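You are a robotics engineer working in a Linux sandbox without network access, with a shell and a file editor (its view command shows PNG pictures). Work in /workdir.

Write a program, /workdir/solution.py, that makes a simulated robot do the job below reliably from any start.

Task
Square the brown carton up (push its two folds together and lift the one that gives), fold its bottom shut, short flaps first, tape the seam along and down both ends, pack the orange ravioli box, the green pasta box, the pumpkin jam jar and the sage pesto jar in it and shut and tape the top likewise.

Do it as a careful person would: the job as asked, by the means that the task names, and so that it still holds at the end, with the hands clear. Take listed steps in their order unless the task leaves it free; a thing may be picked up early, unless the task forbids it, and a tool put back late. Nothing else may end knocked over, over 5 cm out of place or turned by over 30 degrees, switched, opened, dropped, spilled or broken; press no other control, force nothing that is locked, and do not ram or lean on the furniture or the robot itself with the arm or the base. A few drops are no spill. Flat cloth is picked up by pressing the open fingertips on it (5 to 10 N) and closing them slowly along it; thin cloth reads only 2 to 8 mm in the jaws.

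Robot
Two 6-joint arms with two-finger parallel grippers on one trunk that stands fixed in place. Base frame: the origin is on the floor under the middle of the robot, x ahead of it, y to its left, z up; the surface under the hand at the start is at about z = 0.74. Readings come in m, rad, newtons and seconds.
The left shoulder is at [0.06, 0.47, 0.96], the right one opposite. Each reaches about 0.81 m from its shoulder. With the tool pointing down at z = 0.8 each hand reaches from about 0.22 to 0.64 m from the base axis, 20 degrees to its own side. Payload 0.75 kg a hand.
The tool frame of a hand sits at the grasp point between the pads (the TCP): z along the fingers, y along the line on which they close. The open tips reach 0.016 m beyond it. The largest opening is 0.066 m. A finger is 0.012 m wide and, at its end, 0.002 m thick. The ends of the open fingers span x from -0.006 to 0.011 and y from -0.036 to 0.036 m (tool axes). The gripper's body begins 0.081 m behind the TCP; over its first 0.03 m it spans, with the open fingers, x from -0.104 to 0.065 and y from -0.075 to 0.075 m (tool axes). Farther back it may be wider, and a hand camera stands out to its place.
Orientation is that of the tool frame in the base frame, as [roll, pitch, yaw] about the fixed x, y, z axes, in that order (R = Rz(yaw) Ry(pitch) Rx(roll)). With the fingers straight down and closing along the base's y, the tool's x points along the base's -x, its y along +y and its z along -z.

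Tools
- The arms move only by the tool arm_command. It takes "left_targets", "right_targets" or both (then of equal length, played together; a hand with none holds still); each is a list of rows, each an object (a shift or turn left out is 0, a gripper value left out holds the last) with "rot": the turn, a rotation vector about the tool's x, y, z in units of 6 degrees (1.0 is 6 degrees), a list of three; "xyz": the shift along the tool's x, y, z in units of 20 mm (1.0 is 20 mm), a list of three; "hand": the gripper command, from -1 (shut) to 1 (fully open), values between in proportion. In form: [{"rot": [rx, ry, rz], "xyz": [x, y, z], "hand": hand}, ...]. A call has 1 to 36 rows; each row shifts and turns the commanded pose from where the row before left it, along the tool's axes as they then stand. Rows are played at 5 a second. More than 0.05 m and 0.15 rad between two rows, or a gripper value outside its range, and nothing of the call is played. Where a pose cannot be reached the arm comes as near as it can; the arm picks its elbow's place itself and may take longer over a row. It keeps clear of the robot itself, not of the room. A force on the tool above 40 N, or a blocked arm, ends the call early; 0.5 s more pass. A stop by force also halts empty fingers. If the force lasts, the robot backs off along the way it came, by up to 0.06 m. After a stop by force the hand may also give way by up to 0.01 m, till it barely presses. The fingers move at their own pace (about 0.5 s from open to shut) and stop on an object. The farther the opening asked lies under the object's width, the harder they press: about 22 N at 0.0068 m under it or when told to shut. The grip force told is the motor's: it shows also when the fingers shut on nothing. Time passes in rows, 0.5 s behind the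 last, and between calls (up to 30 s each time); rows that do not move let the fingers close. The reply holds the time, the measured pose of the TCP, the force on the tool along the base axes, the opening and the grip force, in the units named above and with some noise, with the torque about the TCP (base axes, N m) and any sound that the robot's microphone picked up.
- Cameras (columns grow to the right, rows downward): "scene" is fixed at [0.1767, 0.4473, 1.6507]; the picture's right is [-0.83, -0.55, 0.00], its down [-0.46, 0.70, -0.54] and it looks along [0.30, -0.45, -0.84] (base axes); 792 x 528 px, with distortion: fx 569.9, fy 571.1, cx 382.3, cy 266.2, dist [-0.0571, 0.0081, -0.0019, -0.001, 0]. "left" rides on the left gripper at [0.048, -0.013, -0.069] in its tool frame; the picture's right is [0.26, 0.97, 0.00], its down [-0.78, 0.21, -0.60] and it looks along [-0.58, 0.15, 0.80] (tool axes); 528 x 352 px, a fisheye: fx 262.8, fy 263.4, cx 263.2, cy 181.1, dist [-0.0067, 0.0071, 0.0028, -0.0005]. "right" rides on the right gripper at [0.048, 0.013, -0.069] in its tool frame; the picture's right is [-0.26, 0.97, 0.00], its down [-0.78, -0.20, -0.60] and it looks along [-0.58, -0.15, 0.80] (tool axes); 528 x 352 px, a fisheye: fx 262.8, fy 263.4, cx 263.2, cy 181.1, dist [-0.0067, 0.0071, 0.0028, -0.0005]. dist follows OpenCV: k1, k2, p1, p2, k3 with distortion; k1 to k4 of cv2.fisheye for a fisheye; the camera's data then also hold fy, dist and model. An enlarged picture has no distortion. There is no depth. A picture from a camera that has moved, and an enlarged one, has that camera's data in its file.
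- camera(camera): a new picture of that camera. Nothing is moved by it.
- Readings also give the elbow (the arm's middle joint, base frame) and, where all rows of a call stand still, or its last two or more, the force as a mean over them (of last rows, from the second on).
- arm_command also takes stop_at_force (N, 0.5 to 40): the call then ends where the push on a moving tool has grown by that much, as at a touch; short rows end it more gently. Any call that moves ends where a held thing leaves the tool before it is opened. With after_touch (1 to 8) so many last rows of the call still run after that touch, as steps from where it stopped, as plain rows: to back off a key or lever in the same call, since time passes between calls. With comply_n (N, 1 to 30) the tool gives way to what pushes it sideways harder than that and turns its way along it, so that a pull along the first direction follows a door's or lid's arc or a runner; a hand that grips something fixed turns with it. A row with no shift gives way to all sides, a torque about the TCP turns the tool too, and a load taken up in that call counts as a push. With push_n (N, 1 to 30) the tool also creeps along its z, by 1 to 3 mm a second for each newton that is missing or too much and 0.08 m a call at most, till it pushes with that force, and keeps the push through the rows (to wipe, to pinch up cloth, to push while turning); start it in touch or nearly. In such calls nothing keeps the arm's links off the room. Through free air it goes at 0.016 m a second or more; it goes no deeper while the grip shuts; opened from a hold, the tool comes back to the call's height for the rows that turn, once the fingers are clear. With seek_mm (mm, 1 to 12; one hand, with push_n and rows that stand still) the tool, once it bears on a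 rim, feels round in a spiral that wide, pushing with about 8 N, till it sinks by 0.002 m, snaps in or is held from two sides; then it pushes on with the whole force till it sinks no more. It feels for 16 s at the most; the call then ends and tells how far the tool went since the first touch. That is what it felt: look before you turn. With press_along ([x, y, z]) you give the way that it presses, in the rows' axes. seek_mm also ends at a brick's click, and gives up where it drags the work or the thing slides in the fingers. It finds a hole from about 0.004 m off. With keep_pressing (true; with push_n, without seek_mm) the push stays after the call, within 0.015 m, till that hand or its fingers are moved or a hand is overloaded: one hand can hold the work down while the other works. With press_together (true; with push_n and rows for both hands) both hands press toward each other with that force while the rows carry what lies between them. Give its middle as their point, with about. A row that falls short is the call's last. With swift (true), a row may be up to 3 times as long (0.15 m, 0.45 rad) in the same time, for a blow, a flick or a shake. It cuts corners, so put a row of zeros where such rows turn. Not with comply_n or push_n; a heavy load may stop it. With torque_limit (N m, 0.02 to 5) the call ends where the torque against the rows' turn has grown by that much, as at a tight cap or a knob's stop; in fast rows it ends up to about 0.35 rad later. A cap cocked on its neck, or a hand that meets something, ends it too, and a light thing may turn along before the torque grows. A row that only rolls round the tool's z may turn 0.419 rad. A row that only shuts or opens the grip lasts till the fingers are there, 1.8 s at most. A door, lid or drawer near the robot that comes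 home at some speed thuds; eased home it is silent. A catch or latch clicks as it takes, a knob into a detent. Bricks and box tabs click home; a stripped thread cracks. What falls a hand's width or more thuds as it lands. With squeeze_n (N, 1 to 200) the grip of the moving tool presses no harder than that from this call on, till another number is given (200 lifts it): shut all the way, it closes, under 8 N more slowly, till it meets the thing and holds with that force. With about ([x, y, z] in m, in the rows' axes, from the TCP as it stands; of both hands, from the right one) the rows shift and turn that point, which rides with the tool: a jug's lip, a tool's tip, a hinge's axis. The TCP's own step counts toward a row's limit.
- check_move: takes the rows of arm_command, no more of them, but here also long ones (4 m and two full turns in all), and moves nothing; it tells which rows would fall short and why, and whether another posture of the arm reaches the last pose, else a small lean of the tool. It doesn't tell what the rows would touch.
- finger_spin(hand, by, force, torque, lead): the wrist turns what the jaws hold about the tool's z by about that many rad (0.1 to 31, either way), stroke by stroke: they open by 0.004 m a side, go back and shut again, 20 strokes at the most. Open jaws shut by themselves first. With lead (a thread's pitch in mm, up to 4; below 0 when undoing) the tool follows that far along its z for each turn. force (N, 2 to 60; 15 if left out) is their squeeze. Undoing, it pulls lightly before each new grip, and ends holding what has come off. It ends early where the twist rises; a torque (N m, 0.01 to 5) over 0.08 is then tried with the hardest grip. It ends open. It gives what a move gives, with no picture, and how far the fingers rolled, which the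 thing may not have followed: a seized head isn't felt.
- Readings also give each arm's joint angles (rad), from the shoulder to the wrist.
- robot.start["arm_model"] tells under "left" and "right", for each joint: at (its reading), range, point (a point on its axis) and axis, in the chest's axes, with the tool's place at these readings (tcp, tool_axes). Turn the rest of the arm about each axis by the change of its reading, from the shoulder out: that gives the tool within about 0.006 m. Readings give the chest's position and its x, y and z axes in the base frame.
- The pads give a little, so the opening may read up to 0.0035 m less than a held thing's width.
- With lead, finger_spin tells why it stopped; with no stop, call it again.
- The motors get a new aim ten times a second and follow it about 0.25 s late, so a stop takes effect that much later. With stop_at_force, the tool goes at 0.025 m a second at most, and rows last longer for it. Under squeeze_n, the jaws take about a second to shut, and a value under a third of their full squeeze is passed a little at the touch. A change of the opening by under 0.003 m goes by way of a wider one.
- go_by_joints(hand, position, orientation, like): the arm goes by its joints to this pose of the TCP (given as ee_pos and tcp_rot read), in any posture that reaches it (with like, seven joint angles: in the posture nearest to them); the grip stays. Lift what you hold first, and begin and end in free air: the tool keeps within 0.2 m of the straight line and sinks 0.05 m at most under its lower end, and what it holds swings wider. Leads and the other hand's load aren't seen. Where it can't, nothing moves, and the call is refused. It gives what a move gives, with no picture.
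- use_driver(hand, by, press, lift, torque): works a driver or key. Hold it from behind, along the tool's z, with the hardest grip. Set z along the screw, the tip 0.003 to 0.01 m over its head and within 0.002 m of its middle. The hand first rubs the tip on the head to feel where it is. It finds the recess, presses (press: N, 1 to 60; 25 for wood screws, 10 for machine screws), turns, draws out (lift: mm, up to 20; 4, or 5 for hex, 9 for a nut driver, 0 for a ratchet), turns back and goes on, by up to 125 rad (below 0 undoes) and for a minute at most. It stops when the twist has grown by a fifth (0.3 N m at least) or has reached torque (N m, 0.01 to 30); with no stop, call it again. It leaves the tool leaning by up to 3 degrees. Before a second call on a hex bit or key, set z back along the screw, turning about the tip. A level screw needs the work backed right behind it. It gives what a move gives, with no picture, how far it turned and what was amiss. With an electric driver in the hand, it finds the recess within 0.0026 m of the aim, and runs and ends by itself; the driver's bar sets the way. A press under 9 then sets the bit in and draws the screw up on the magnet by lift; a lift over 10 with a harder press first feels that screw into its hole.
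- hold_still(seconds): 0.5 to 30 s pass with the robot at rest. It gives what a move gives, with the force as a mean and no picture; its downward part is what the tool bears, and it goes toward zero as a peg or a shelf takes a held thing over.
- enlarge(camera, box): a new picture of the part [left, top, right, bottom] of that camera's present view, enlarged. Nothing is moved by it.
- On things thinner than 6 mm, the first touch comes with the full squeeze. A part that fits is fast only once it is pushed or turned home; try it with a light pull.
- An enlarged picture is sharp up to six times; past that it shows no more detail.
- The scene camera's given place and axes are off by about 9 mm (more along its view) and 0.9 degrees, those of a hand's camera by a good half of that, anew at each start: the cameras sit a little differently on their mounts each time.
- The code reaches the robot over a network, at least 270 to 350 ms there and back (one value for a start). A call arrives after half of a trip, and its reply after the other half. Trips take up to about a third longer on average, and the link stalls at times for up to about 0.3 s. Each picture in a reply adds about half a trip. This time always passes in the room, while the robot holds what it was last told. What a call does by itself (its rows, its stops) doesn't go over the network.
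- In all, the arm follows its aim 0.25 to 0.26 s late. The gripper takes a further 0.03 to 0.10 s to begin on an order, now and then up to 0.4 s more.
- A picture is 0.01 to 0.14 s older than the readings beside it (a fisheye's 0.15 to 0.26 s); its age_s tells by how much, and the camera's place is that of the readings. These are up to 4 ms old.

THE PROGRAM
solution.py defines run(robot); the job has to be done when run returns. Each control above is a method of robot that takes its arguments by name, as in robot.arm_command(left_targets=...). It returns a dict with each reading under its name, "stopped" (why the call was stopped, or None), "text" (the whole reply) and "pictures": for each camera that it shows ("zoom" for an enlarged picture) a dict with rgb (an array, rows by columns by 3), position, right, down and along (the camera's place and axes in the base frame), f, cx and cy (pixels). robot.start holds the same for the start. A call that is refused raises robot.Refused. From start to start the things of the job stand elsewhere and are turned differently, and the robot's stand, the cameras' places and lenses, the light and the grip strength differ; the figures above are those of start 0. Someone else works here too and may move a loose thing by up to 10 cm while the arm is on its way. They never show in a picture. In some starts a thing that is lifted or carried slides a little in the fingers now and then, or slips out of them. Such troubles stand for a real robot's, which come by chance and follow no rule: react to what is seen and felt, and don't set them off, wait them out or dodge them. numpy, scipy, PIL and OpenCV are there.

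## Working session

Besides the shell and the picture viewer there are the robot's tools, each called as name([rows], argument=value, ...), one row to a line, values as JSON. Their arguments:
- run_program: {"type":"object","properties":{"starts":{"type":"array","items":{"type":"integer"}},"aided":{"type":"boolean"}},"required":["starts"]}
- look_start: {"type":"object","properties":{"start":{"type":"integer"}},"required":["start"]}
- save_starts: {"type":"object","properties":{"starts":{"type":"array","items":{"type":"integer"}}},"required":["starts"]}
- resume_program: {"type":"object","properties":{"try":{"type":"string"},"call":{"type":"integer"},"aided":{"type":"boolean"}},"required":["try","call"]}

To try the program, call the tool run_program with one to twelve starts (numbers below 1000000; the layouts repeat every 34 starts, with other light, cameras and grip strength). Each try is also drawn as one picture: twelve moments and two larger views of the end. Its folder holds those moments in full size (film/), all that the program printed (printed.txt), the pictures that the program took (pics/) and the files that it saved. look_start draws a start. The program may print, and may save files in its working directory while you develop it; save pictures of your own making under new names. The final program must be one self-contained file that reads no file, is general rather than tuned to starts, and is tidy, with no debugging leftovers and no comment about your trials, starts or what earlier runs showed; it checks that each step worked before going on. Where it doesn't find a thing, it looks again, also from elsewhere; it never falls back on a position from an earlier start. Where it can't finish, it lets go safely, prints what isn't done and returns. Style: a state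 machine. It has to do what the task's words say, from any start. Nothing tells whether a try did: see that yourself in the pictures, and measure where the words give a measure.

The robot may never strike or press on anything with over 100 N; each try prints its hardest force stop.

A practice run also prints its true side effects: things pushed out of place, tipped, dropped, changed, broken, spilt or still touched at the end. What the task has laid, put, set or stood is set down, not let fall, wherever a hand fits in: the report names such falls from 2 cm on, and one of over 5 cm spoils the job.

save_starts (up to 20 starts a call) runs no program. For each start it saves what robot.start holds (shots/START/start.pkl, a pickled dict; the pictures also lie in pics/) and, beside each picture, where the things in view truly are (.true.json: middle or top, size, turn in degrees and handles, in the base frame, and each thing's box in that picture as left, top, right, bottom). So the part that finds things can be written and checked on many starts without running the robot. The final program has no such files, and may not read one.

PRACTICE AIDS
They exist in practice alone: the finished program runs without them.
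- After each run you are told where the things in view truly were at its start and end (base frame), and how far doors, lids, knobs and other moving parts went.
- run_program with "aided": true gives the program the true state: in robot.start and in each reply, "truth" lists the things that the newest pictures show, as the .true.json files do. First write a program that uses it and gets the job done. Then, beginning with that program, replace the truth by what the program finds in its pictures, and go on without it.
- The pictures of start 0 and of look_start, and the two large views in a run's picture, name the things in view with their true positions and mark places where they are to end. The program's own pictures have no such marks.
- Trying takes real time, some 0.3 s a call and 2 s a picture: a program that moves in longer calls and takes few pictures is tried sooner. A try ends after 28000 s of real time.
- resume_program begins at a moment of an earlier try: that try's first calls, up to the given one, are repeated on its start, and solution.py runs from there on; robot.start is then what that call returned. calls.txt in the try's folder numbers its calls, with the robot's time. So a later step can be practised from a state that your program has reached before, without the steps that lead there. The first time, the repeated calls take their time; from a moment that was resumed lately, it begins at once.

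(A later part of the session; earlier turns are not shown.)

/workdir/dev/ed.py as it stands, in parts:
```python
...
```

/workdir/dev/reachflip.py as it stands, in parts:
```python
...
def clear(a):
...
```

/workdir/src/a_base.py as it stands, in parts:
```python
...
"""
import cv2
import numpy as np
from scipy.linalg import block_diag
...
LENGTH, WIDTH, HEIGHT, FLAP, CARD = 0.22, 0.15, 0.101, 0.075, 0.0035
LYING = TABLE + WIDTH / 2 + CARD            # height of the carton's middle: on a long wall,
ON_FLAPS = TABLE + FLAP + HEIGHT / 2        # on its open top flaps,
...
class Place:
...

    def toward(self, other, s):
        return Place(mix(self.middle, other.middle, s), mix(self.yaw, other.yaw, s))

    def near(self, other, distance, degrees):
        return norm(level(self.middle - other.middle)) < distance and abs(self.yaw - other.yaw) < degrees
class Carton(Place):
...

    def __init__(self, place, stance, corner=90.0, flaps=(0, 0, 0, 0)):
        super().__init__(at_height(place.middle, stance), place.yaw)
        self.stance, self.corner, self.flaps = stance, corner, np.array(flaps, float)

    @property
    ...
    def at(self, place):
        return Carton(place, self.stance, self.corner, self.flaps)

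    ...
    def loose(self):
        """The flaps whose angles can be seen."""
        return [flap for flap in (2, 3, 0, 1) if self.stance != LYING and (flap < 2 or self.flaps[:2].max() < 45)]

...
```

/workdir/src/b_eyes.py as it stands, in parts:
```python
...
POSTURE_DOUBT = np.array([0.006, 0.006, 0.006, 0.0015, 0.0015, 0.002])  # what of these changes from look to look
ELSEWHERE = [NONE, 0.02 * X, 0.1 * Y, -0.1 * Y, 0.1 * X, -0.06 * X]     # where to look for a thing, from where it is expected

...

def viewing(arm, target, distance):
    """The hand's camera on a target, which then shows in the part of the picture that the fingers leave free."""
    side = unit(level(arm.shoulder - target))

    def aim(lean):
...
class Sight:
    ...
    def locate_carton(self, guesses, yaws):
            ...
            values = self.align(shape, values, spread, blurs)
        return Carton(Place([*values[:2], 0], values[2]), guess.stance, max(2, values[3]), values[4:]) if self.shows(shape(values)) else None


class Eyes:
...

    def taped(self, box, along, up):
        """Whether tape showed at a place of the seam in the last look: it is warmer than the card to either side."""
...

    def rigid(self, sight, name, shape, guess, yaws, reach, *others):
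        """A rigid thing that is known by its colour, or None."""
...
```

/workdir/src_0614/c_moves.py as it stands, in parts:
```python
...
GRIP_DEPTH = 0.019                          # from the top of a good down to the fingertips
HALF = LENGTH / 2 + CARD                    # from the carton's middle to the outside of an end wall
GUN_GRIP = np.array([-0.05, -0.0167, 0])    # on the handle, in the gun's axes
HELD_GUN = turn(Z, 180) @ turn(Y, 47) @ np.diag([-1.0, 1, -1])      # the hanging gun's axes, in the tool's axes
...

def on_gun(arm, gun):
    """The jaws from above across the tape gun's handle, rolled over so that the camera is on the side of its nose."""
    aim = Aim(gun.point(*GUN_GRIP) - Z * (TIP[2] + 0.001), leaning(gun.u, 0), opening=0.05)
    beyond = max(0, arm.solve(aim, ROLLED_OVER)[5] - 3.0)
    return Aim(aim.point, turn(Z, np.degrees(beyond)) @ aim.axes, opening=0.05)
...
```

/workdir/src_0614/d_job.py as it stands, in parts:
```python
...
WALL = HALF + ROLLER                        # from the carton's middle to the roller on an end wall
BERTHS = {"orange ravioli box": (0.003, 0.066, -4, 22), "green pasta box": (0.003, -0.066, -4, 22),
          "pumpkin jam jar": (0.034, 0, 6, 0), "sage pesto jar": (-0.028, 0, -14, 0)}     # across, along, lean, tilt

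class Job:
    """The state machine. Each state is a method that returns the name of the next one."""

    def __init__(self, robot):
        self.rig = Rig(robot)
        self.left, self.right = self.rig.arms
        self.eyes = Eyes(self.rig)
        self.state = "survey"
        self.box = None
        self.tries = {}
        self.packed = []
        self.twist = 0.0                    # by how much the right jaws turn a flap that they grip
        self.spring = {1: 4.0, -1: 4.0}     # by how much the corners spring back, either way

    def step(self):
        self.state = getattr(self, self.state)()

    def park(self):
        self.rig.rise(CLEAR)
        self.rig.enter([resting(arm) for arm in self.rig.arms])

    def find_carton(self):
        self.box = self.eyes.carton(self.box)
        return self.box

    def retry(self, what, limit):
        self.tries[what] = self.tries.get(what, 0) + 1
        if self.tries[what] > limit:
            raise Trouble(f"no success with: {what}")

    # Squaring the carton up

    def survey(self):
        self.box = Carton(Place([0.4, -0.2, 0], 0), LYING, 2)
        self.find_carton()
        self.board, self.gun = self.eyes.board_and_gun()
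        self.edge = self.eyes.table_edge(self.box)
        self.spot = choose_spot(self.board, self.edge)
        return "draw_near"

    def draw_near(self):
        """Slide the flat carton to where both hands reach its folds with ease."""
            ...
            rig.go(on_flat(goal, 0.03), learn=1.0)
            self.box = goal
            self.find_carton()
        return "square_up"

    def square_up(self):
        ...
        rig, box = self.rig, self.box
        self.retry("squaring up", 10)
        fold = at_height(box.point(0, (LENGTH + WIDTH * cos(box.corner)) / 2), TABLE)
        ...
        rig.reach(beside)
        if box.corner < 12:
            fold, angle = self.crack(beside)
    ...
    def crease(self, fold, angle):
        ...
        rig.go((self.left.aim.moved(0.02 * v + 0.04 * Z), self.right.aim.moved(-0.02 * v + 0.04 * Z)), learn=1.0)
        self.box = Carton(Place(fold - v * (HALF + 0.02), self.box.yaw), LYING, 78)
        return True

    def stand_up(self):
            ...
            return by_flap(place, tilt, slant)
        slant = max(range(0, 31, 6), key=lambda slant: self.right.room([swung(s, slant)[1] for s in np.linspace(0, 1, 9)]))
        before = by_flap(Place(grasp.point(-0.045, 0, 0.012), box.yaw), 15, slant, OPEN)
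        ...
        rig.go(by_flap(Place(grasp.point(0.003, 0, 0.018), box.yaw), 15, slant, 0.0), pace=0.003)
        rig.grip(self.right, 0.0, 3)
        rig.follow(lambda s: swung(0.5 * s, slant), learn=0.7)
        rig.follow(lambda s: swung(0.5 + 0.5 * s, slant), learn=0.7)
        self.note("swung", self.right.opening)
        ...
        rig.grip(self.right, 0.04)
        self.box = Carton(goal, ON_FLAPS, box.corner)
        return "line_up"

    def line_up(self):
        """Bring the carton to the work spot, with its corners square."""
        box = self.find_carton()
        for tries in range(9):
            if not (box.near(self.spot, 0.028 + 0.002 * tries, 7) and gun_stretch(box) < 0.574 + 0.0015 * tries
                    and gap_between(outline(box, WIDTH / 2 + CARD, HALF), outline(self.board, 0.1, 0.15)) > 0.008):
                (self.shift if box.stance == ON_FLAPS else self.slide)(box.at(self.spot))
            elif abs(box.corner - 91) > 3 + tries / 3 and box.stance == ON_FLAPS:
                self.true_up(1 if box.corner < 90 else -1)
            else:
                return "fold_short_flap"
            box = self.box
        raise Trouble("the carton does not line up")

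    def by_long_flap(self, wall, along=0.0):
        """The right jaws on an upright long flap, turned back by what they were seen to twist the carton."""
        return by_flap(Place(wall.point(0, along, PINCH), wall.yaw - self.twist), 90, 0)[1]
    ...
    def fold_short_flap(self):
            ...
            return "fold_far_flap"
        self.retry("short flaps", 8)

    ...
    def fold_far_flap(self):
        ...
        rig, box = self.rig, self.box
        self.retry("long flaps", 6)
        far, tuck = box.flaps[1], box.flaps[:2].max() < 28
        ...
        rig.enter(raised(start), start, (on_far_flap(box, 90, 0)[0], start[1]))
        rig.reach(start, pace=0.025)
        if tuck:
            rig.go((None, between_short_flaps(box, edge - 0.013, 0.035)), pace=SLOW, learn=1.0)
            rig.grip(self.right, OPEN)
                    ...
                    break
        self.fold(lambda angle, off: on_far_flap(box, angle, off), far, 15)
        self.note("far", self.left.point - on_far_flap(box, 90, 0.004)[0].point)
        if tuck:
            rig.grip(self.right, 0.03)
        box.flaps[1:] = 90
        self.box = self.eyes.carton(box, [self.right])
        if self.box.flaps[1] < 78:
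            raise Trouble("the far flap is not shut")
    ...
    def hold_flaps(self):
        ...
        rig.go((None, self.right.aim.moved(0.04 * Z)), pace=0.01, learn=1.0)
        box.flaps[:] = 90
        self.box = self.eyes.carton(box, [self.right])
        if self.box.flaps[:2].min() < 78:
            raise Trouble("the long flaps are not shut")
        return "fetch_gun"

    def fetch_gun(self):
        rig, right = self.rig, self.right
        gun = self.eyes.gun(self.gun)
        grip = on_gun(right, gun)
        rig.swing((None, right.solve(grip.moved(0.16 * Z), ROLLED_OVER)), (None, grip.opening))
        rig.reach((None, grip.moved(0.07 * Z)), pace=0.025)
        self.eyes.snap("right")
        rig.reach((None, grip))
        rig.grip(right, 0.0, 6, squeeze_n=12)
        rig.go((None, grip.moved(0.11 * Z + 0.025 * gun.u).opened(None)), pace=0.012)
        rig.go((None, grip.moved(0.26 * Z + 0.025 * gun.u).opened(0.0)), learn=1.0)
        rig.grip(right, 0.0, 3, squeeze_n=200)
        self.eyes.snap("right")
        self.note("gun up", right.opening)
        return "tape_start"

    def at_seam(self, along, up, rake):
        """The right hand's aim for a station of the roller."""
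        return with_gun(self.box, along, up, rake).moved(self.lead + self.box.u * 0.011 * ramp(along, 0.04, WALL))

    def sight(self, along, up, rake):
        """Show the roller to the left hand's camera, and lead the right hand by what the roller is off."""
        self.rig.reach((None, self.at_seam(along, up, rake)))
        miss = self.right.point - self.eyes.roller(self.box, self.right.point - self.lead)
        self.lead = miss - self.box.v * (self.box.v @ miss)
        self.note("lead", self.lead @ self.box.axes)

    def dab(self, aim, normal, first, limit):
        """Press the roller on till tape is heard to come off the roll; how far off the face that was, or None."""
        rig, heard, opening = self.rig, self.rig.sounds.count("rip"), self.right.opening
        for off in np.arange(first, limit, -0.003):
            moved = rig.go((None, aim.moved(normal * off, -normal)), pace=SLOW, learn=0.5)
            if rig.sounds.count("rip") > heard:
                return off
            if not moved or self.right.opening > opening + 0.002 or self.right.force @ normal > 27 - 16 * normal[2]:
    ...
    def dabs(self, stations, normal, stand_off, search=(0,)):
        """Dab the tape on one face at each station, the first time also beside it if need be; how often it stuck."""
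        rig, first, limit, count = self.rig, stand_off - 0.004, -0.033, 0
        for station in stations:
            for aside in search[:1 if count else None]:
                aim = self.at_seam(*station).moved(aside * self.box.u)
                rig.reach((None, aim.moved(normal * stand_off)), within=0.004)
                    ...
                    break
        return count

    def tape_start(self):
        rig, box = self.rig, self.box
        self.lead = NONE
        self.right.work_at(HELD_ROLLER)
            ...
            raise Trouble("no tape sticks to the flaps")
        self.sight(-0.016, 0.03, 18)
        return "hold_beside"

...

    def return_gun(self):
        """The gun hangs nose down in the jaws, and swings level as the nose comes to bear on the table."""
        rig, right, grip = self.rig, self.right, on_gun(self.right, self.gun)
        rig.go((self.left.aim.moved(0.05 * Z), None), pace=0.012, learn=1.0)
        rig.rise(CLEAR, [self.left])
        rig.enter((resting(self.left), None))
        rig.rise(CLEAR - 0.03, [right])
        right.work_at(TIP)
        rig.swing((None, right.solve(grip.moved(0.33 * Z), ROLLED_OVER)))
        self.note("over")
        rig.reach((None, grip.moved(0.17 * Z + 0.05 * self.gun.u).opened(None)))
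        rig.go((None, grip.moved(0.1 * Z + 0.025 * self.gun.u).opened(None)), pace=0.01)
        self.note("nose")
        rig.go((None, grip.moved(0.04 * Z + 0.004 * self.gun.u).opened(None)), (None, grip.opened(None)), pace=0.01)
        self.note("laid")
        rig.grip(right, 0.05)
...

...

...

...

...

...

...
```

View /workdir/tmp/a.png

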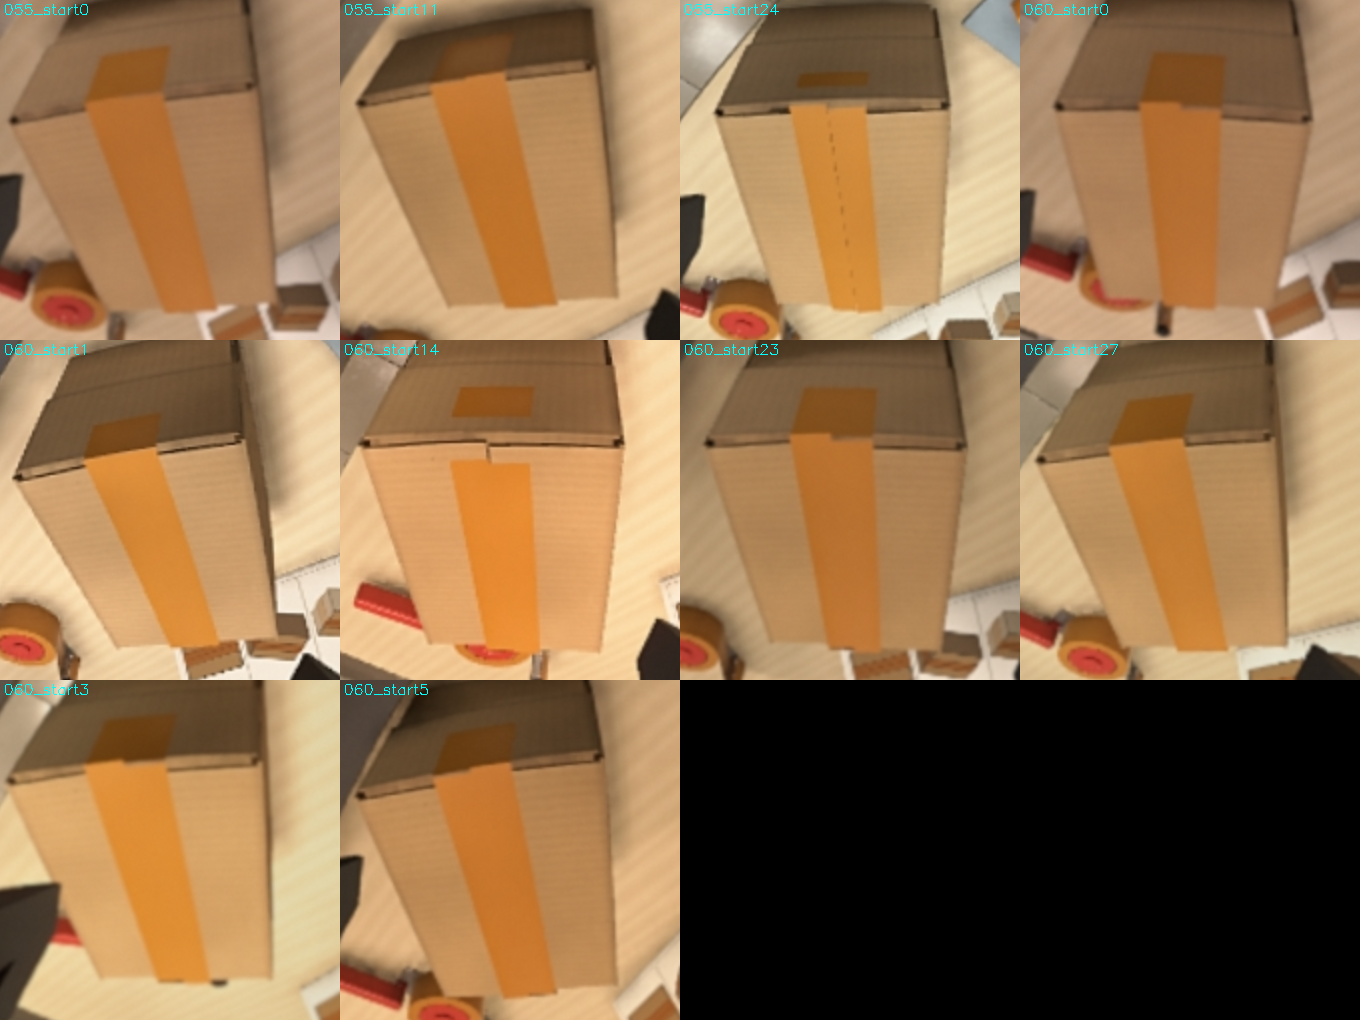

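```bash
cd /workdir; cat > tmp/e.py <<'EOF'
exec(open('dev/ed.py').read())
# ---- base
sub(A,'''    def __init__(self, place, stance, corner=90.0, flaps=(0, 0, 0, 0)):
        super().__init__(at_height(place.middle, stance), place.yaw)
        self.stance, self.corner, self.flaps = stance, corner, np.array(flaps, float)
''','''    def __init__(self, place, stance, corner=90.0, flaps=(0, 0, 0, 0), taped=False):
        super().__init__(at_height(place.middle, stance), place.yaw)
        self.stance, self.corner, self.flaps, self.taped = stance, corner, np.array(flaps, float), taped
''')
sub(A,'return Carton(place, self.stance, self.corner, self.flaps)','return Carton(place, self.stance, self.corner, self.flaps, self.taped)')
sub(A,'''        """The flaps whose angles can be seen."""
        return [flap for flap in (2, 3, 0, 1) if self.stance != LYING and (flap < 2 or self.flaps[:2].max() < 45)]''',
'''        """The upper flaps that are in sight and free to swing."""
        return () if self.stance == LYING or self.taped else (2, 3, 0, 1) if self.flaps[:2].max() < 45 else (0, 1)''')
sub(A,'''
    def toward(self, other, s):
        return Carton(super().toward(other, s), self.stance, mix(self.corner, other.corner, s), self.flaps)
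''','''
    def toward(self, other, s):
        return self.at(super().toward(other, s))
''')
sub(A,'''LYING = TABLE''','''HALF = LENGTH / 2 + CARD                    # from the carton's middle to the outside of an end wall
LYING = TABLE''')
sub(C,"HALF = LENGTH / 2 + CARD                    # from the carton's middle to the outside of an end wall\n","")
# ---- eyes
sub(B,'''def viewing(arm, target, distance):
    """The hand's camera on a target, which then shows in the part of the picture that the fingers leave free."""
    side = unit(level(arm.shoulder - target))
''','''def viewing(arm, target, distance, side=None):
    """The hand's camera on a target, which then shows in the part of the picture that the fingers leave free."""
    side = unit(level(arm.shoulder - target)) if side is None else side
''')
sub(B,'''        return Carton(Place([*values[:2], 0], values[2]), guess.stance, max(2, values[3]), values[4:]) if self.shows(shape(values)) else None
''','''        box = Carton(Place([*values[:2], 0], values[2]), guess.stance, max(2, values[3]), values[4:], guess.taped)
        return box if self.shows(shape(values)) else None
''')
between(B,'    def taped(self','    def rigid(self','''    def bare(self, box):
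        """Where no tape shows on its way up one end wall, along the seam and down the other, from the middle on."""
        def warmth(view, way, across):
            ways = np.array([way - 0.004, way, way + 0.004])
            spots = [seen.point(side * u, np.clip(s, -HALF, HALF), HEIGHT / 2 + CARD - max(0, abs(s) - HALF))
                     for side in (1, -1) for u in across for s in ways]
            return np.median(view.sample(view.warm, view.project(np.array(spots))))
        rig = self.rig
        rig.rise(CLEAR)
        rig.enter([viewing(arm, box.point(0, 0.06 * arm.side, HEIGHT / 2), 0.37, arm.side * Y) for arm in rig.arms])
        sight = self.sight(rig.arms)
        seen = self.rigid(sight, "carton", stiff_carton_shape(box), box, [0], 15) or box
        self.dbg = [warmth(sight.views[int(way < 0)], way, (0.009, 0.013, 0.017)) - warmth(sight.views[int(way < 0)], way, (0.036, 0.045, 0.054)) for way in [-HALF-0.05,*TAPE_WAY,HALF+0.05]]
        return [way for way in TAPE_WAY for view in [sight.views[int(way < 0)]]
                if warmth(view, way, (0.009, 0.013, 0.017)) - warmth(view, way, (0.036, 0.045, 0.054)) < 0.18]

''')
sub(B,'ELSEWHERE =','TAPE_WAY = [-HALF - 0.032, -HALF - 0.014, *np.linspace(-0.1, 0.1, 11), HALF + 0.014, HALF + 0.032]   # where tape is looked for\nELSEWHERE =')
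sub(C,'''def on_gun(arm, gun):
    """The jaws from above across the tape gun's handle, rolled over so that the camera is on the side of its nose."""
    aim = Aim(gun.point(*GUN_GRIP) - Z * (TIP[2] + 0.001), leaning(gun.u, 0), opening=0.05)
''','''def on_handle(gun, side):
    """The jaws from above across the tape gun's handle, with the camera on the side of its nose (1) or its end (-1)."""
    return Aim(gun.point(*GUN_GRIP) - Z * (TIP[2] + 0.001), leaning(side * gun.u, 0), opening=0.05)


def on_gun(arm, gun):
    """The jaws across the tape gun's handle for taping, rolled over as far as the wrist allows."""
    aim = on_handle(gun, 1)
''')
# ---- job
between(D,'class Job:','    def draw_near(self):','''class Job:
    """The state machine. Each state is a method that returns the name of the next one, or None at the end."""

    def __init__(self, robot):
        self.rig = Rig(robot)
        self.left, self.right = self.rig.arms
        self.eyes = Eyes(self.rig)
        self.state = "survey"
        self.box = None                     # the carton, as it was last seen or is now expected
        self.suspects = []                  # what else it may look like after the last step
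        self.board = self.edge = self.spot = None       # the gift board, the table's near edge, the place for taping
        self.goods, self.good = {}, None    # those that wait to be packed, and the one that is due
        self.held = None                    # the hand that holds this one, and where it took it
        self.slipped = set()                # the goods that have fallen from a hand
        self.gun = self.home = None         # where the tape gun lies, None once it is taken up, and where it belongs
        self.lead = NONE                    # by how much the gun's roller is off its reading
        self.bare = TAPE_WAY                # where tape is still wanted
        self.twist = 0.0                    # by how much the right jaws turn a flap that they grip
        self.spring = {1: 4.0, -1: 4.0}     # by how much the corners spring back, either way
        self.tries = Counter()
        self.setbacks = 0
        self.faults = []

    def step(self):
        try:
            self.state = getattr(self, self.state)()
        except (Trouble, self.rig.robot.Refused) as trouble:
            print(f"{self.state}: {trouble}")
            self.setbacks += 1
            self.state = "recover" if self.setbacks < SETBACKS + 4 else "report"

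    def retry(self, what, limit):
        """Count an attempt at something, in the carton's present stance; how many there were before."""
        key = what, self.box and self.box.stance
        self.tries[key] += 1
        if self.tries[key] > limit:
            self.setbacks = max(self.setbacks, SETBACKS)
            raise Trouble(f"no success with {what}")
        return self.tries[key] - 1

    def park(self):
        self.rig.rise(CLEAR)
        self.rig.enter([resting(arm) for arm in self.rig.arms])

    def find_carton(self, arms=None):
        self.box = self.eyes.carton([self.box, *self.suspects], arms, 40 if self.suspects else 20)
        self.suspects = []
        return self.box

    def home_in(self, arm, thing, grasp, see, distances):
        """Near a thing with the hand at grasp(thing), and see(sight, thing) at each distance; None unless it stays put."""
        for distance in distances:
            aim = grasp(thing)
            self.rig.reach(self.rig.only(arm, aim.moved(-distance * aim.axes[:, 2])), pace=0.025)
            before, thing = thing, see(self.eyes.close_look(arm), thing)
            if thing is None or not thing.near(before, 0.04, 25):
                return None
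        return thing if thing.near(before, 0.012, 8) else None

    # Keeping track

    def survey(self):
        self.eyes.calibrate()
        box = self.eyes.carton([Carton(Place([0.4, -0.2, 0], 0), LYING, 2)], turns=30)
        self.board, self.goods = self.eyes.board(list(BERTHS))
        self.gun = self.eyes.gun(Place([0.42, -0.52, 0], 0), 60)
        self.edge = min(0.31, box.middle[0] - 0.15)
        self.box, self.spot = box, choose_spot(self.board, self.edge)
        return "draw_near"

    def review(self):
        """Go on from what the carton now looks like."""
        if self.home and not (self.gun and self.gun.near(self.home, 0.028, 16)):
            return "straighten_gun"
        box = self.find_carton()
        if box.stance == LYING:
            return "stand_up" if box.corner > 67 else "square_up" if box.corner > 12 else "draw_near"
        if box.stance == UPRIGHT and self.goods:
            return "next_good" if box.flaps[1] < -42 else "spread_flap"
        self.bare = self.eyes.bare(box) if box.taped else TAPE_WAY
        if self.bare and self.tries["taping", box.stance] < 4:
            return "line_up"
        if not box.taped:
            raise Trouble("the tape does not hold the flaps")
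        if self.bare:
            self.faults.append(f"the tape on the {'bottom' if box.stance == ON_FLAPS else 'top'} has gaps")
        return "turn_over" if box.stance == ON_FLAPS else "finish"

    def recover(self):
        """Put back what a hand holds, and get both hands clear."""
        rig = self.rig
        if self.home and not self.gun and self.holds(self.right, 0.012):
            return "return_gun"
        if self.held and self.holds(self.held[0], 0.025):
            arm, grasp = self.held
            rig.rise(0.99, [arm])
            rig.travel(*[rig.only(arm, aim) for aim in (raised([grasp], 0.99)[0], grasp.moved(0.02 * Z))], learn=1.0)
            rig.go(rig.only(arm, grasp), pace=SLOW)
        self.held = None
        for arm in rig.arms:
            arm.restart()
            arm.work_at(TIP)
            rig.grip(arm, min(OPEN, arm.opening + 0.03))
        rig.go([arm.aim.moved(0.02 * (Z - arm.axes[:, 2])) for arm in rig.arms], pace=SLOW)
        self.park()
        return "report" if self.setbacks >= SETBACKS else "review" if self.box else "survey"

    def holds(self, arm, width):
        """Whether shut jaws stay wider than a width."""
        self.rig.grip(arm, 0.0, 3)
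        return arm.opening > width

    def finish(self):
        self.park()
        return "report"

    def report(self):
        stance = self.box.stance if self.box else LYING
        undone = [*["the carton is not squared up"] * (stance == LYING),
                  *["its bottom is not shut and taped"] * (stance == LYING or stance == ON_FLAPS and not self.box.taped),
                  *[f"the {name} is not packed" for name in (self.goods if self.box else BERTHS)],
                  *["its top is not shut and taped"] * (stance != UPRIGHT or not self.box.taped),
                  *["the tape gun is not back in its place"] * bool(self.home and not self.gun), *self.faults]
        print("Not done: " + "; ".join(undone) if undone else "Done.")

    # Squaring the carton up

''')
sub(A,'import cv2\n','from collections import Counter\n\nimport cv2\n')
sub(D,'BERTHS = {','SETBACKS = 12                               # after so many, the job is given up\nBERTHS = {')
between(D,'        self.retry("squaring up", 10)','        if box.corner < 12:','''        margin = 0.018 + 0.004 * (self.retry("squaring up", 12) % 3)
        fold = at_height(box.point(0, (LENGTH + WIDTH * cos(box.corner)) / 2), TABLE)
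        left, right = on_folds(fold, box.v, box.corner, 0, 0)
        beside = Aim(fold + margin * box.v + 0.014 * Z, left.axes, opening=0.04), right.moved(-margin * box.v)
        beside = raised(beside, TABLE + 0.014)
        self.suspects = [Carton(box, LYING, corner) for corner in (2, 26, 62)]
        rig.enter(raised(beside, 0.92), beside)
        rig.reach(lifted(beside, 0.025), pace=0.025)
        rig.reach(beside)
''')
sub(D,'''        self.find_carton()
        return "stand_up" if self.box.corner > 67 else "square_up" if self.box.corner > 12 else "draw_near"
''','''        return "review"
''')
sub(D,'''        self.box = Carton(Place(fold - v * (HALF + 0.02), self.box.yaw), LYING, 78)
''','''        self.box = Carton(Place(fold - v * (HALF + 0.02), self.box.yaw), LYING, 78)
        self.suspects = [Carton(self.box, LYING, 42)]
''')
sub(D,'''        slant = max(range(0, 31, 6)''','''        self.retry("standing the carton up", 5)
        slant = max(range(0, 31, 6)''')
sub(D,'''        rig.grip(self.right, 0.0, 3)
        rig.follow(lambda s: swung(0.5 * s''','''        rig.grip(self.right, 0.0, 3)
        self.box, self.suspects = Carton(goal, ON_FLAPS, box.corner), [box]
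        rig.follow(lambda s: swung(0.5 * s''')
sub(D,'''        self.box = Carton(goal, ON_FLAPS, box.corner)
        return "line_up"''','''        return "review"''')
between(D,'        box = self.find_carton()\n        for tries in range(9):','    def by_long_flap','''        for tries in range(9):
            box = self.box
            empty = box.stance == ON_FLAPS and box.flaps[:2].max() < 20
            if not (box.near(self.spot, 0.028 + 0.002 * tries, 7) and gun_stretch(box) < 0.574 + 0.0015 * tries
                    and gap_between(outline(box, WIDTH / 2 + CARD, HALF), outline(self.board, 0.1, 0.15)) > 0.008):
                (self.shift if empty else self.slide)(box.at(self.spot))
            elif abs(box.corner - 91) > 3 + tries / 3 and empty:
                self.true_up(1 if box.corner < 90 else -1)
            else:
                return "hold_seam" if box.taped else "fold_short_flap"
        raise Trouble("the carton does not line up")

''')
sub(D,'self.retry("short flaps", 8)','self.retry("the short flaps", 8)')
sub(D,'self.retry("long flaps", 6)','self.retry("the long flaps", 7)')
sub(D,'''        self.fold(lambda angle, off: on_far_flap(box, angle, off), far, 15)
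''','''        self.suspects = [Carton(box, box.stance, box.corner, [box.flaps[0], angle, 80, 80]) for angle in (15, 50)]
        self.fold(lambda angle, off: on_far_flap(box, angle, off), far, 15)
''')
sub(D,'''        box.flaps[1:] = 90
        self.box = self.eyes.carton(box, [self.right])
        if self.box.flaps[1] < 78:''','''        box.flaps[1:] = 90
        if self.find_carton([self.right]).flaps[1] < 78:''')
sub(D,'''        rig.reach(start, pace=0.025)
        self.fold(lambda angle, off: on_near_flap''','''        rig.reach(start, pace=0.025)
        self.suspects = [Carton(box, box.stance, box.corner, [angle, 50, 85, 85]) for angle in (box.flaps[0], 50)]
        self.fold(lambda angle, off: on_near_flap''')
between(D,'''        box.flaps[:] = 90
        self.box = self.eyes.carton(box, [self.right])''','    def at_seam(','''        box.flaps[:] = 90
        if self.find_carton([self.right]).flaps[:2].min() < 78:
            raise Trouble("the long flaps are not shut")
        return "fetch_gun"

    def hold_seam(self):
        """The left hand steadies a carton whose tape is to be mended."""
        above = astride_seam(self.box, 90, 0.035)
        self.rig.enter(raised(above), above)
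        self.rig.reach(above, pace=0.025)
        self.rig.bear(astride_seam(self.box, 90, 0.011), 20, 0.03)
        return "fetch_gun"

    # Taping

    def near_gun(self, grasp, posture):
        """Bring the right hand over the tape gun's handle, at grasp(gun); the gun."""
        rig, right = self.rig, self.right
        for _ in range(4):
            gun = self.eyes.gun(self.gun or self.home, 60 if self.gun else 180)
            rig.swing((None, right.solve(grasp(gun).moved(0.16 * Z), posture)), (None, grasp(gun).opening))
            gun = self.home_in(right, gun, grasp, lambda sight, last: self.eyes.gun_in(sight, last, 20), (0.075, 0.065))
            if gun:
                return gun
        raise Trouble("the tape gun is not where it was seen")

    def fetch_gun(self):
        rig, right, box = self.rig, self.right, self.box
        self.suspects = [Carton(box, box.stance, box.corner, [50, 50, 85, 85])]
        self.retry("fetching the tape gun", 6)
        gun = self.near_gun(lambda gun: on_gun(right, gun), ROLLED_OVER)
        grip = on_gun(right, gun)
        rig.reach((None, grip))
        rig.grip(right, 0.0, 6, squeeze_n=12)
        self.gun, self.home = None, self.home or gun
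        rig.go((None, grip.moved(0.11 * Z + 0.025 * gun.u).opened(None)), pace=0.012)
        rig.go((None, grip.moved(0.26 * Z + 0.025 * gun.u).opened(0.0)), learn=1.0)
        rig.grip(right, 0.0, 3, squeeze_n=200)
        self.note("gun up", right.opening)
        self.check_gun()
        return "tape_start"

    def check_gun(self):
        if not 0.012 < self.right.opening < 0.03:
            raise Trouble("the tape gun is not held right")

''')
between(D,'''        self.rig.reach((None, self.at_seam(along, up, rake)))
        miss =''','    def dab(self','''        for higher in (0, 0.012):
            self.rig.reach((None, self.at_seam(along, up + higher, rake)))
            self.check_gun()
            roller = self.eyes.roller(self.box)
            if roller is not None and norm(self.right.point - roller) < 0.045:
                self.lead = self.right.point - roller
                self.note("lead", self.lead @ self.box.axes)
                return

''')
sub(D,'''        """Dab the tape on one face at each station, the first time also beside it if need be; how often it stuck."""
        rig, first, limit, count = self.rig, stand_off - 0.004, -0.033, 0
        for station in stations:
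            for aside in search[:1 if count else None]:
''','''        """Dab the tape on one face at the stations where it is wanted, at first also beside them; False if none took it."""
        rig, first, limit, count = self.rig, stand_off - 0.004, -0.033, 0
        for station in stations:
            way = np.copysign(min(abs(station[0]), HALF) - min(0, station[1]), station[0])
            if np.abs(np.subtract(self.bare, way)).min() > 0.025:
                continue
            self.check_gun()
            for aside in search[:1 if count else None]:
''')
sub(D,'''        return count

    def tape_start(self):
        rig, box = self.rig, self.box
''','''        return count > 0 or self.box.taped

    def tape_start(self):
        rig, box = self.rig, self.box
        self.retry("taping", 4)
''')
sub(D,'''        self.sight(-0.016, 0.03, 18)
''','''        box.flaps[:], box.taped = 90, True
        self.sight(-0.016, 0.03, 18)
''')
between(D,'    def return_gun(self):','    def slide(self','''    def return_gun(self):
        """The gun hangs nose down in the jaws, and swings level as the nose comes to bear on the table."""
        rig, right, home = self.rig, self.right, self.home
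        grip = on_gun(right, home).opened(None)
        rig.go((self.left.aim.moved(0.05 * Z), None), pace=0.012, learn=1.0)
        rig.rise(CLEAR, [self.left])
        rig.enter((resting(self.left), None))
        rig.rise(CLEAR - 0.03, [right])
        right.work_at(TIP)
        rig.swing((None, right.solve(grip.moved(0.33 * Z), ROLLED_OVER)))
        self.note("over")
        rig.reach((None, grip.moved(0.17 * Z + 0.05 * home.u)))
        rig.go((None, grip.moved(0.1 * Z + 0.025 * home.u)), pace=0.01)
        self.note("nose")
        rig.go((None, grip.moved(0.04 * Z + 0.004 * home.u)), (None, grip), pace=0.01)
        self.note("laid")
        self.leave_gun(grip)
        return "review" if self.setbacks < SETBACKS else "recover"

    def leave_gun(self, grip):
        """Let go of the tape gun, and see how it lies."""
        self.rig.grip(self.right, 0.05, squeeze_n=200)
        self.rig.reach((None, grip.moved(0.07 * Z).opened(0.05)))
        self.gun = self.eyes.gun_in(self.eyes.close_look(self.right), self.home, 60)

    def straighten_gun(self):
        """Drag the tape gun back to where it belongs."""
        rig, right = self.rig, self.right
        self.retry("laying the tape gun back", 4)
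        self.gun = self.near_gun(lambda gun: on_handle(gun, -1), ROLLED_OVER * [1, 1, 1, 1, 1, 0])
        if not self.gun.near(self.home, 0.02, 10):
            gun = Place(self.gun.middle, self.home.yaw + wrap(self.gun.yaw - self.home.yaw))
            rig.reach((None, on_handle(gun, -1)))
            rig.grip(right, 0.0, 5)
            rig.insist(lambda s: (None, on_handle(gun.toward(self.home, s), -1).moved(0.003 * Z).opened(0.0)), 2, SLOW)
            self.leave_gun(on_handle(self.home, -1))
        return "review"

    # Turning the carton over

''')
sub(D,'''        self.box = goal

    def turn_over(self):''','''        self.box = goal
        self.find_carton()

    def turn_over(self):''')
sub(D,'''        goal = choose_packing_place(self.gun, self.board, self.edge)
        self.slide(self.box.at(goal))
        box = self.find_carton()
''','''        self.retry("turning the carton over", 4)
        goal = choose_packing_place(self.home, self.board, self.edge)
        self.slide(self.box.at(goal))
        box = self.box
''')
sub(D,'''        for part in range(4):
            if not rig.follow(lambda s: rolled(''','''        self.box, self.suspects = Carton(goal, UPRIGHT, 180 - box.corner), [box]
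        for part in range(4):
            if not rig.follow(lambda s: rolled(''')
between(D,'''        self.box = Carton(goal, UPRIGHT)
''','        first = -box.flaps[1] - 5','''        self.park()
        return "review"

    # Packing

    def spread_flap(self):
        """The hand is wider than the carton, so the far flap is bent out of its way; the left holds the near one."""
        rig, box = self.rig, self.box
        self.retry("spreading the far flap", 5)
''')
between(D,'''        return "spread_flap"

    # Packing''','def outline(place','''        return "review"

    def others(self):
        """The goods that wait for their turn."""
        return [good for name, good in self.goods.items() if name != self.good.name]

    def obstacles(self):
        return [carton_solid(self.box), *map(good_solid, self.others())]

    def next_good(self):
        name, self.good = next(iter(self.goods.items()))
        self.retry(f"the {name}", 9)
        guesses = [Good(name, self.good.middle, self.good.yaw, tipped).standing(self.board)
                   for tipped in (False, True)[:1 + (name in self.slipped and not self.good.round)]]
        try:
            good = self.eyes.good(self.left if self.good.middle[1] > -0.2 else self.right, guesses, self.obstacles())
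        except Trouble:
            if name not in self.slipped or np.any(np.abs(self.box.local(self.good.middle)[:2]) > [WIDTH, HALF + 0.02]):
                raise
            self.faults.append(f"the {self.goods.pop(name).name} fell into the carton")
            return "review"
        self.good = self.goods[name] = good.standing(self.board)
        return "pack" if packing_grasp(self.right, self.good, self.box)[0] < 0.03 else "bring_near"

    def pick(self, arm, planned):
        """Grip the good that is due, with a grasp planned for where it was seen; the grasp, or None if it was missed."""
        rig, seen = self.rig, self.good
        rig.rise(CLEAR)
        rig.enter([None if other is arm else resting(other) for other in rig.arms])
        rig.enter(rig.only(arm, raised([planned.moved(-0.1 * planned.axes[:, 2])], 0.99)[0]), rig.only(arm, planned))
        good = self.home_in(arm, seen, lambda good: planned.carried(seen, good),
                            lambda sight, last: self.eyes.good_in(sight, last, 20, self.obstacles()), (0.1, 0.045))
        if good is None:
            return None
        grasp, self.good = planned.carried(seen, good), good
        rig.reach(rig.only(arm, grasp.moved(-0.03 * grasp.axes[:, 2])), within=0.002)
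        rig.go(rig.only(arm, grasp), pace=SLOW)
        rig.grip(arm, 0.0, 5)
        self.note("gripped", arm.opening)
        if abs(arm.opening - good.size[1]) > 0.007:
            rig.grip(arm, OPEN)
            return None
        self.held = arm, grasp.opened(None)
        return self.held[1]

    def carry(self, *aims, **options):
        """Move the held good through some aims. A stop may be a false reading, or the good may have slipped out."""
        arm, good = self.held[0], self.good
        for way in (aims, aims[-1:]):
            if self.rig.go(*[self.rig.only(arm, aim) for aim in way], **options) and arm.opening > 0.025:
                return
            if not self.holds(arm, 0.025):
                self.goods[good.name] = good.at(Place(arm.point, good.yaw))
                self.slipped.add(good.name)
                raise Trouble(f"the {good.name} slipped out")
        raise Trouble(f"something is in the way of the {good.name}")

    def bring_near(self):
        """The left hand sets the good down where the right one gets at it."""
        rig, left = self.rig, self.left
        grasp = self.pick(left, fetching_grasp(left, self.good, self.box)[1])
        if grasp:
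            goal = choose_relay(rig, self.good, grasp, self.others(), self.box, self.board, self.edge)
            release = grasp.carried(self.good, goal)
            self.note("relay", goal.middle, goal.yaw)
            self.carry(grasp.moved(0.075 * Z), learn=1.0)
            self.carry(release.moved(0.08 * Z), learn=1.0)
            self.carry(release.moved(0.02 * Z), learn=1.0)
            rig.go((release.moved(-0.002 * Z), None), pace=0.004)
            rig.grip(left, OPEN)
            self.held, self.goods[goal.name] = None, goal
            rig.go((left.aim.moved(-0.05 * left.aim.axes[:, 2]), None), learn=1.0)
        return "next_good"

    def pack(self):
        rig, right = self.rig, self.right
        grasp = self.pick(right, packing_grasp(right, self.good, self.box)[1])
        if not grasp:
            return "next_good"
        berth = in_carton(self.box, self.good, *BERTHS[self.good.name])
        entry = berth.moved(-self.box.v * self.box.local(berth.point - 0.09 * berth.axes[:, 2])[1])
        above = raised([entry], 0.99)[0]
        self.carry(raised([grasp], 0.99)[0], learn=1.0)
        if not rig.swing((None, right.solve(above, right.planned))):
            self.carry(right.aim)
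        self.carry(above.moved(-0.03 * Z), learn=1.0)
        self.note("above")
        self.carry(entry.moved(0.015 * Z), pace=0.01)
        rig.go((None, berth.moved(0.008 * Z)), (None, berth), pace=0.01)
        self.note("in")
        rig.grip(right, OPEN)
        self.held = None
        del self.goods[self.good.name]
        rig.go((None, berth.moved(-0.04 * berth.axes[:, 2])), (None, entry.moved(0.07 * Z)), pace=0.01, learn=1.0)
        self.note("out")
        return "review"


# ------------------------------------------------------------------------------------- choices

''')
between(D,'''    """A free place for a good that both''','        corners = outline(goal, *good','''    """The good at a free place that both hands reach."""
    def cost(goal):
        release = grasp.carried(good, goal)
''')
between(D,'    return min((option(x, y, spin)','','''    return min((good.at(Place([x, y, 0], good.yaw + spin)).standing(board) for x in np.arange(0.28, 0.43, 0.02)
                for y in np.arange(-0.03, 0.11, 0.02) for spin in range(-90, 91, 30)), key=cost)


def run(robot):
    job = Job(robot)
    while job.state:
        job.step()
''')
EOF
python3 tmp/e.py && cat > dev/aid.py <<'EOF'


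# ---- development only
import pickle, base64, traceback, time
np.set_printoptions(precision=3, suppress=True, linewidth=200)
import builtins
def print(*a):
    with open('out.txt','a') as f: builtins.print(*a,file=f)
SHOWGOODS=[0]; LOG=[]; SNAP=[]; TRUTH={}; SEEN={}; COUNT=[0]; LASTPIC=[0]; LOOKS=[]
def mm(p): return (np.array(p)*1000).round().astype(int)
def pack(o):
    if isinstance(o,Arm): return {'__arm':o.name}
    if isinstance(o,(Place,Aim)): return {'__c':type(o).__name__,**{k:pack(v) for k,v in vars(o).items()}}
    if isinstance(o,Counter): return o
    if isinstance(o,dict): return {k:pack(v) for k,v in o.items()}
    if isinstance(o,(list,tuple)): return type(o)(pack(v) for v in o)
    return o
def unpack(o,job=None):
    if isinstance(o,Counter): return o
    if isinstance(o,dict) and '__arm' in o: return getattr(job,o['__arm'])
    if isinstance(o,dict) and '__c' in o:
        x=object.__new__(globals()[o['__c']]); vars(x).update({k:unpack(v,job) for k,v in o.items() if k!='__c'}); return x
    if isinstance(o,dict): return {k:unpack(v,job) for k,v in o.items()}
    if isinstance(o,(list,tuple)): return type(o)(unpack(v,job) for v in o)
    return o
def own(o): return pack({k:v for k,v in vars(o).items() if not isinstance(v,(Rig,Arm,Eyes,Sight)) and k not in('robot','dbg')})
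def memory(job):
    return pickle.dumps({'job':own(job),'eyes':own(job.eyes),'left':own(job.left),'right':own(job.right),'n':COUNT[0],'seen':SEEN})
_call=Rig.call
def call(self,control,**k):
    r=_call(self,control,**k); COUNT[0]+=1
    if 'truth' in r and r.get('pictures'):
        if LASTPIC[0]!=COUNT[0]-1: TRUTH.clear()
        LASTPIC[0]=COUNT[0]; TRUTH.update({t['name']:t for t in r['truth']}); SEEN.update(TRUTH)
    LOG.append((COUNT[0],control,{a:b for a,b in k.items() if not a.endswith('targets')},{a:b for a,b in r.items() if a!='pictures'},{a.name:(a.aim.point,a.point,a.sag) for a in self.arms}))
    odd=[l[:140] for l in r['text'].split('\n') if l and not l.startswith(('left_','right_','chest','clock','stopped: None','stopped: no','stops so far','pic','left joints','right joints'))]
    if control in('arm_command','go_by_joints') and (odd or r['stopped']): print('  !',COUNT[0],[o for o in odd if not o.startswith('stopped')],(r['stopped'] or '')[:90])
    if 'clock' in r: self.clock=r['clock']
    return r
Rig.call=call
def corner():
    for T in(TRUTH,SEEN):
        for k in('left','right'):
            if f'brown carton {k} wall' in T: return T[f'brown carton {k} wall']['now']
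    return 85
def true_box():
    T=TRUTH; g=lambda k:T.get('brown carton'+k); W=[np.array(g(k)['centre']) if g(k) else None for k in('',' back wall',' left wall',' right wall')]
    if all(w is None for w in W): return None
    if g('') and g('')['tilt']<30 or g('') and g('')['tilt']>150: v=turn(Z,g('')['yaw'])@-X
    elif W[2] is not None and W[3] is not None: v=unit(level(W[2]-W[3]))
    elif g(''): v=turn(Z,g('')['yaw'])@-X
    else:
        k=[k for k in(' back wall',' left wall',' right wall') if g(k)][0]; v=unit(level(np.array(g(k)['centre'])-g(k)['pivot'])+1e-9)
        if k!=' back wall': v=np.cross(Z,v)
    if v@[-0.4,0.9,0]<0: v=-v
    if W[2] is not None and W[3] is not None: c=(W[2]+W[3])/2
    elif W[0] is not None and W[1] is not None: c=(W[0]+W[1])/2
    elif W[0] is not None and g('')['tilt']<10:
        a=corner(); c=W[0]-v*0.075*cos(a)+Z*(0.075*sin(a)+0.0018)
    elif W[1] is not None and corner()<10: c=W[1]+v*0.075-Z*0.005
    elif W[2] is not None and corner()<10: c=W[2]-v*0.11-Z*0.002
    else: return None
    return Place(c,heading(v)-90)
def status():
    if not TRUTH: return ''
    s=''.join(f" {''.join(w[0] for w in n.split()[2:])}={x['now']:.0f}" for n,x in sorted(TRUTH.items()) if 'now' in x and (abs(x['now'])>1.5) and not ('bottom' in n and abs(x['now']-90)<1.5 or 'wall' in n and abs(x['now']-89.5)<1) and 'back wall' not in n and 'right wall' not in n)
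    b=true_box()
    if b: s+=''.join(f" {n[:2]}{mm(b.local(x['centre']))}t{x.get('tilt',0):.0f}" for n,x in TRUTH.items() if n in BERTHS and SHOWGOODS[0] and norm(b.local(x['centre'])[:2])<0.13)
    k=TRUTH.get('brown carton',{})
    return s+(f" | {mm(b.middle)} {b.yaw:.0f}" if b else ' | ?')+f" t{k.get('tilt')}"
def note(self,tag,*v):
    SHOWGOODS[0]=tag=='out'; watched=self.state in globals().get('WATCH',()) and AIDED[0]
    if watched: self.rig.call('camera',camera='scene')
    print(f"[{COUNT[0]}] {tag}",*[mm(x) if np.abs(x).max()<2 else np.round(x) for x in v],*([] if not watched else [gunline(self),status().split('|')[1]] if gunline(self) else [status()]),'e',*[mm(a.point-a.aim.point) for a in self.rig.arms])
def gunline(self):
    if np.allclose(self.right.work,TIP) or 'red tape gun' not in TRUTH: return ''
    h=true_hold(self.right); b=true_box() or self.box; r=self.right.tcp+self.right.axes@h.roller
    g=TRUTH['red tape gun']; d=unit(np.array(g['centre'])-g['handles'][0]); rake=np.degrees(np.arctan2(-d@b.v,-d[2]))-10.6
    return f"roller {mm(b.local(r)-Z*0.054)} rake {rake:.0f} tw {wrap(heading(d)-heading(-b.v)):.0f},{g['tilt']} slip {mm(h.roller-self.right.work)} F{np.round(self.right.force@b.axes).astype(int)}"
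class Hold:
    def __init__(s,axes,roller): s.axes,s.roller=axes,np.array(roller)
def true_hold(arm):
    g=TRUTH['red tape gun']; p,R=arm.tcp,arm.axes; c=R.T@(np.array(g['centre'])-p); hd=R.T@(np.array(g['handles'][0])-p); d=unit(c-hd)
    G=turn(Z,180)@rotation(Y*np.arctan2(d[2],d[0]))@np.diag([-1.,1,-1]); G=G@rotation(Z*(np.arcsin(d@G[:,1])-np.arctan2(0.0167,0.0893)))
    return Hold(G,(c+hd)/2+G@(GUN_ROLLER-[-0.0446,-0.0083,0]))
Job.note=note; AIDED=[False]
def spy(cls,name,show):
    f=getattr(cls,name)
    def g(self,*a,**k):
        if cls is Eyes: LOOKS.append((COUNT[0],name,pack([x for x in a if not isinstance(x,(Sight,map)) and not (isinstance(x,list) and x and isinstance(x[0],Shape))]),own(self)))
        r=f(self,*a,**k)
        try: print(f'   [{COUNT[0]}]',name,*show(self,r,*a))
        except Exception as e: print('   spy',name,repr(e))
        return r
    setattr(cls,name,g)
def off(r,name,period=360):
    if r is None: return ['NONE']
    t=TRUTH.get(name)
    return [mm(r.middle[:2]),round(r.yaw)]+(['err',mm(r.middle-t['centre']),round(wrap(r.yaw-t['yaw'],period)),f"t{t.get('tilt')}"] if t else [])
def show_carton(self,c,guesses,*a):
    b=true_box(); s=['LOU'[[LYING,ON_FLAPS,UPRIGHT].index(c.stance)]+'T'*c.taped,mm(c.middle[:2]),round(c.yaw),round(c.corner),c.flaps.round().astype(int)]
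    if b:
        f=c.flaps.copy()
        for n,x in TRUTH.items():
            if 'flap' in n and c.stance!=LYING and x['pivot'][2]>c.stance:
                l=c.local(np.array(x['pivot'])); f[(0 if l[0]<0 else 1) if 'front' in n or 'back' in n else (2 if l[1]>0 else 3)]=x['now']
        s+=['err',mm((c.middle-b.middle)@c.axes),round(c.yaw-b.yaw),round(c.corner-corner()),(c.flaps-f).round().astype(int)]
    return s
def show_roller(self,r,box):
    if r is None: return ['NONE']
    a=self.rig.right; s=[mm(box.local(r)-Z*0.054)]
    if 'red tape gun' in TRUTH: s+=['err',mm(box.local(r)-(true_box() or box).local(a.tcp+a.axes@true_hold(a).roller))]
    return s
spy(Eyes,'carton',show_carton); spy(Eyes,'roller',show_roller)
spy(Eyes,'gun_in',lambda s,r,*a:off(r,'red tape gun'))
spy(Eyes,'good_in',lambda s,r,sight,g,*a:[g.name.split()[0],sight.views[0].arm.name[0],'side'*g.tipped]+off(r,g.name,180))
spy(Eyes,'board',lambda s,r,*a:off(r[0],'gift board',180)+[x for n,g in r[1].items() for x in [n[:2]]+off(g,n,180)[2:4]])
spy(Eyes,'bare',lambda s,r,*a:[mm(r),(np.array(s.dbg)*100).round().astype(int)])
def run(robot):
    job=Job(robot); AIDED[0]='truth' in robot.start; SEEN.update({t['name']:t for t in robot.start.get('truth',[])}); job.rig.clock=robot.start['clock']
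    if 'RESUME' in globals():
        m=pickle.loads(base64.b64decode(RESUME)); COUNT[0]=m['n']; SEEN.update(m['seen'])
        for k,o in(('job',job),('eyes',job.eyes),('left',job.left),('right',job.right)): vars(o).update(unpack(m[k],job))
    if 'JUMP' in globals(): job.state=JUMP
    t0=time.time()
    try:
        while job.state and not (job.state==globals().get('STOP') and SNAP):
            SNAP.append((COUNT[0],job.state,memory(job))); was=job.state; job.step(); SHOWGOODS[0]=0
            print(f'== {was} > {job.state} [{COUNT[0]}] {job.rig.clock:.0f}s {time.time()-t0:.0f}r')
            if time.time()-t0>globals().get('REAL',3300) : print('TIMEOUT'); break
        SNAP.append((COUNT[0],job.state,memory(job)))
    except Exception: print('CRASH',traceback.format_exc())
    finally: pickle.dump({'log':LOG,'snap':SNAP,'looks':LOOKS},open('log.pkl','wb'))
EOF
./mk; cat dev/fake_eyes.py
```

```text
Job.note=lambda *a:None
import sys
def _bg(self):
    self.look([0.43,0.2,0.76],[0.42,-0.52,0.77],distance=0.45)
    t=FAKE.T.get('gift board',{'centre':[.5,.22,0],'yaw':0}); g=FAKE.T.get('red tape gun',{'centre':[0.45,-0.48,0.769],'yaw':12}); return Place(at_height(t['centre'],TABLE),t['yaw']),Place(g['centre'],g['yaw'])
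def _carton(self,g,arms=None):
    self.look(*[g.middle+0.02*Z if a in (arms or self.rig.arms) else None for a in self.rig.arms]); n=sys._getframe(2).f_code.co_name
    if n=='survey':
        t=FAKE.T['brown carton left wall']; b=FAKE.T['brown carton back wall']; v=unit(level(np.array(t['centre'])-b['centre'])); return Carton(Place(np.array(t['centre'])-0.11*v,heading(v)-90),LYING,2)
    if n=='line_up' and g.corner>90: g.corner=90
    return g
Eyes.board_and_gun=_bg; Eyes.carton=_carton
Rig.bear=lambda self,pair,*a:self.go(pair)
Eyes.gun=lambda self,g:(self.look(None,g.middle,distance=0.36),g)[1]
Eyes.roller=lambda self,b,e:e
Eyes.table_edge=lambda self,flat:min(0.31,flat.middle[0]-0.15)
def _goods(self,names,board):
    self.look(board.point(0,-0.04,0.03),None,distance=0.42,scene=False); self.rig.enter((resting(self.rig.left),None))
    G={n:Good(n,FAKE.T[n]['centre'],FAKE.T[n]['yaw']) for n in names}
    G.update({n:g for n,g in RELAID.items() if n in names}); return G
RELAID={}; _cr=choose_relay
def choose_relay(*a):
    g,r=_cr(*a); RELAID[g.name]=g; return g,r
Eyes.goods=_goods; Eyes.good=lambda self,g,arm:g
```

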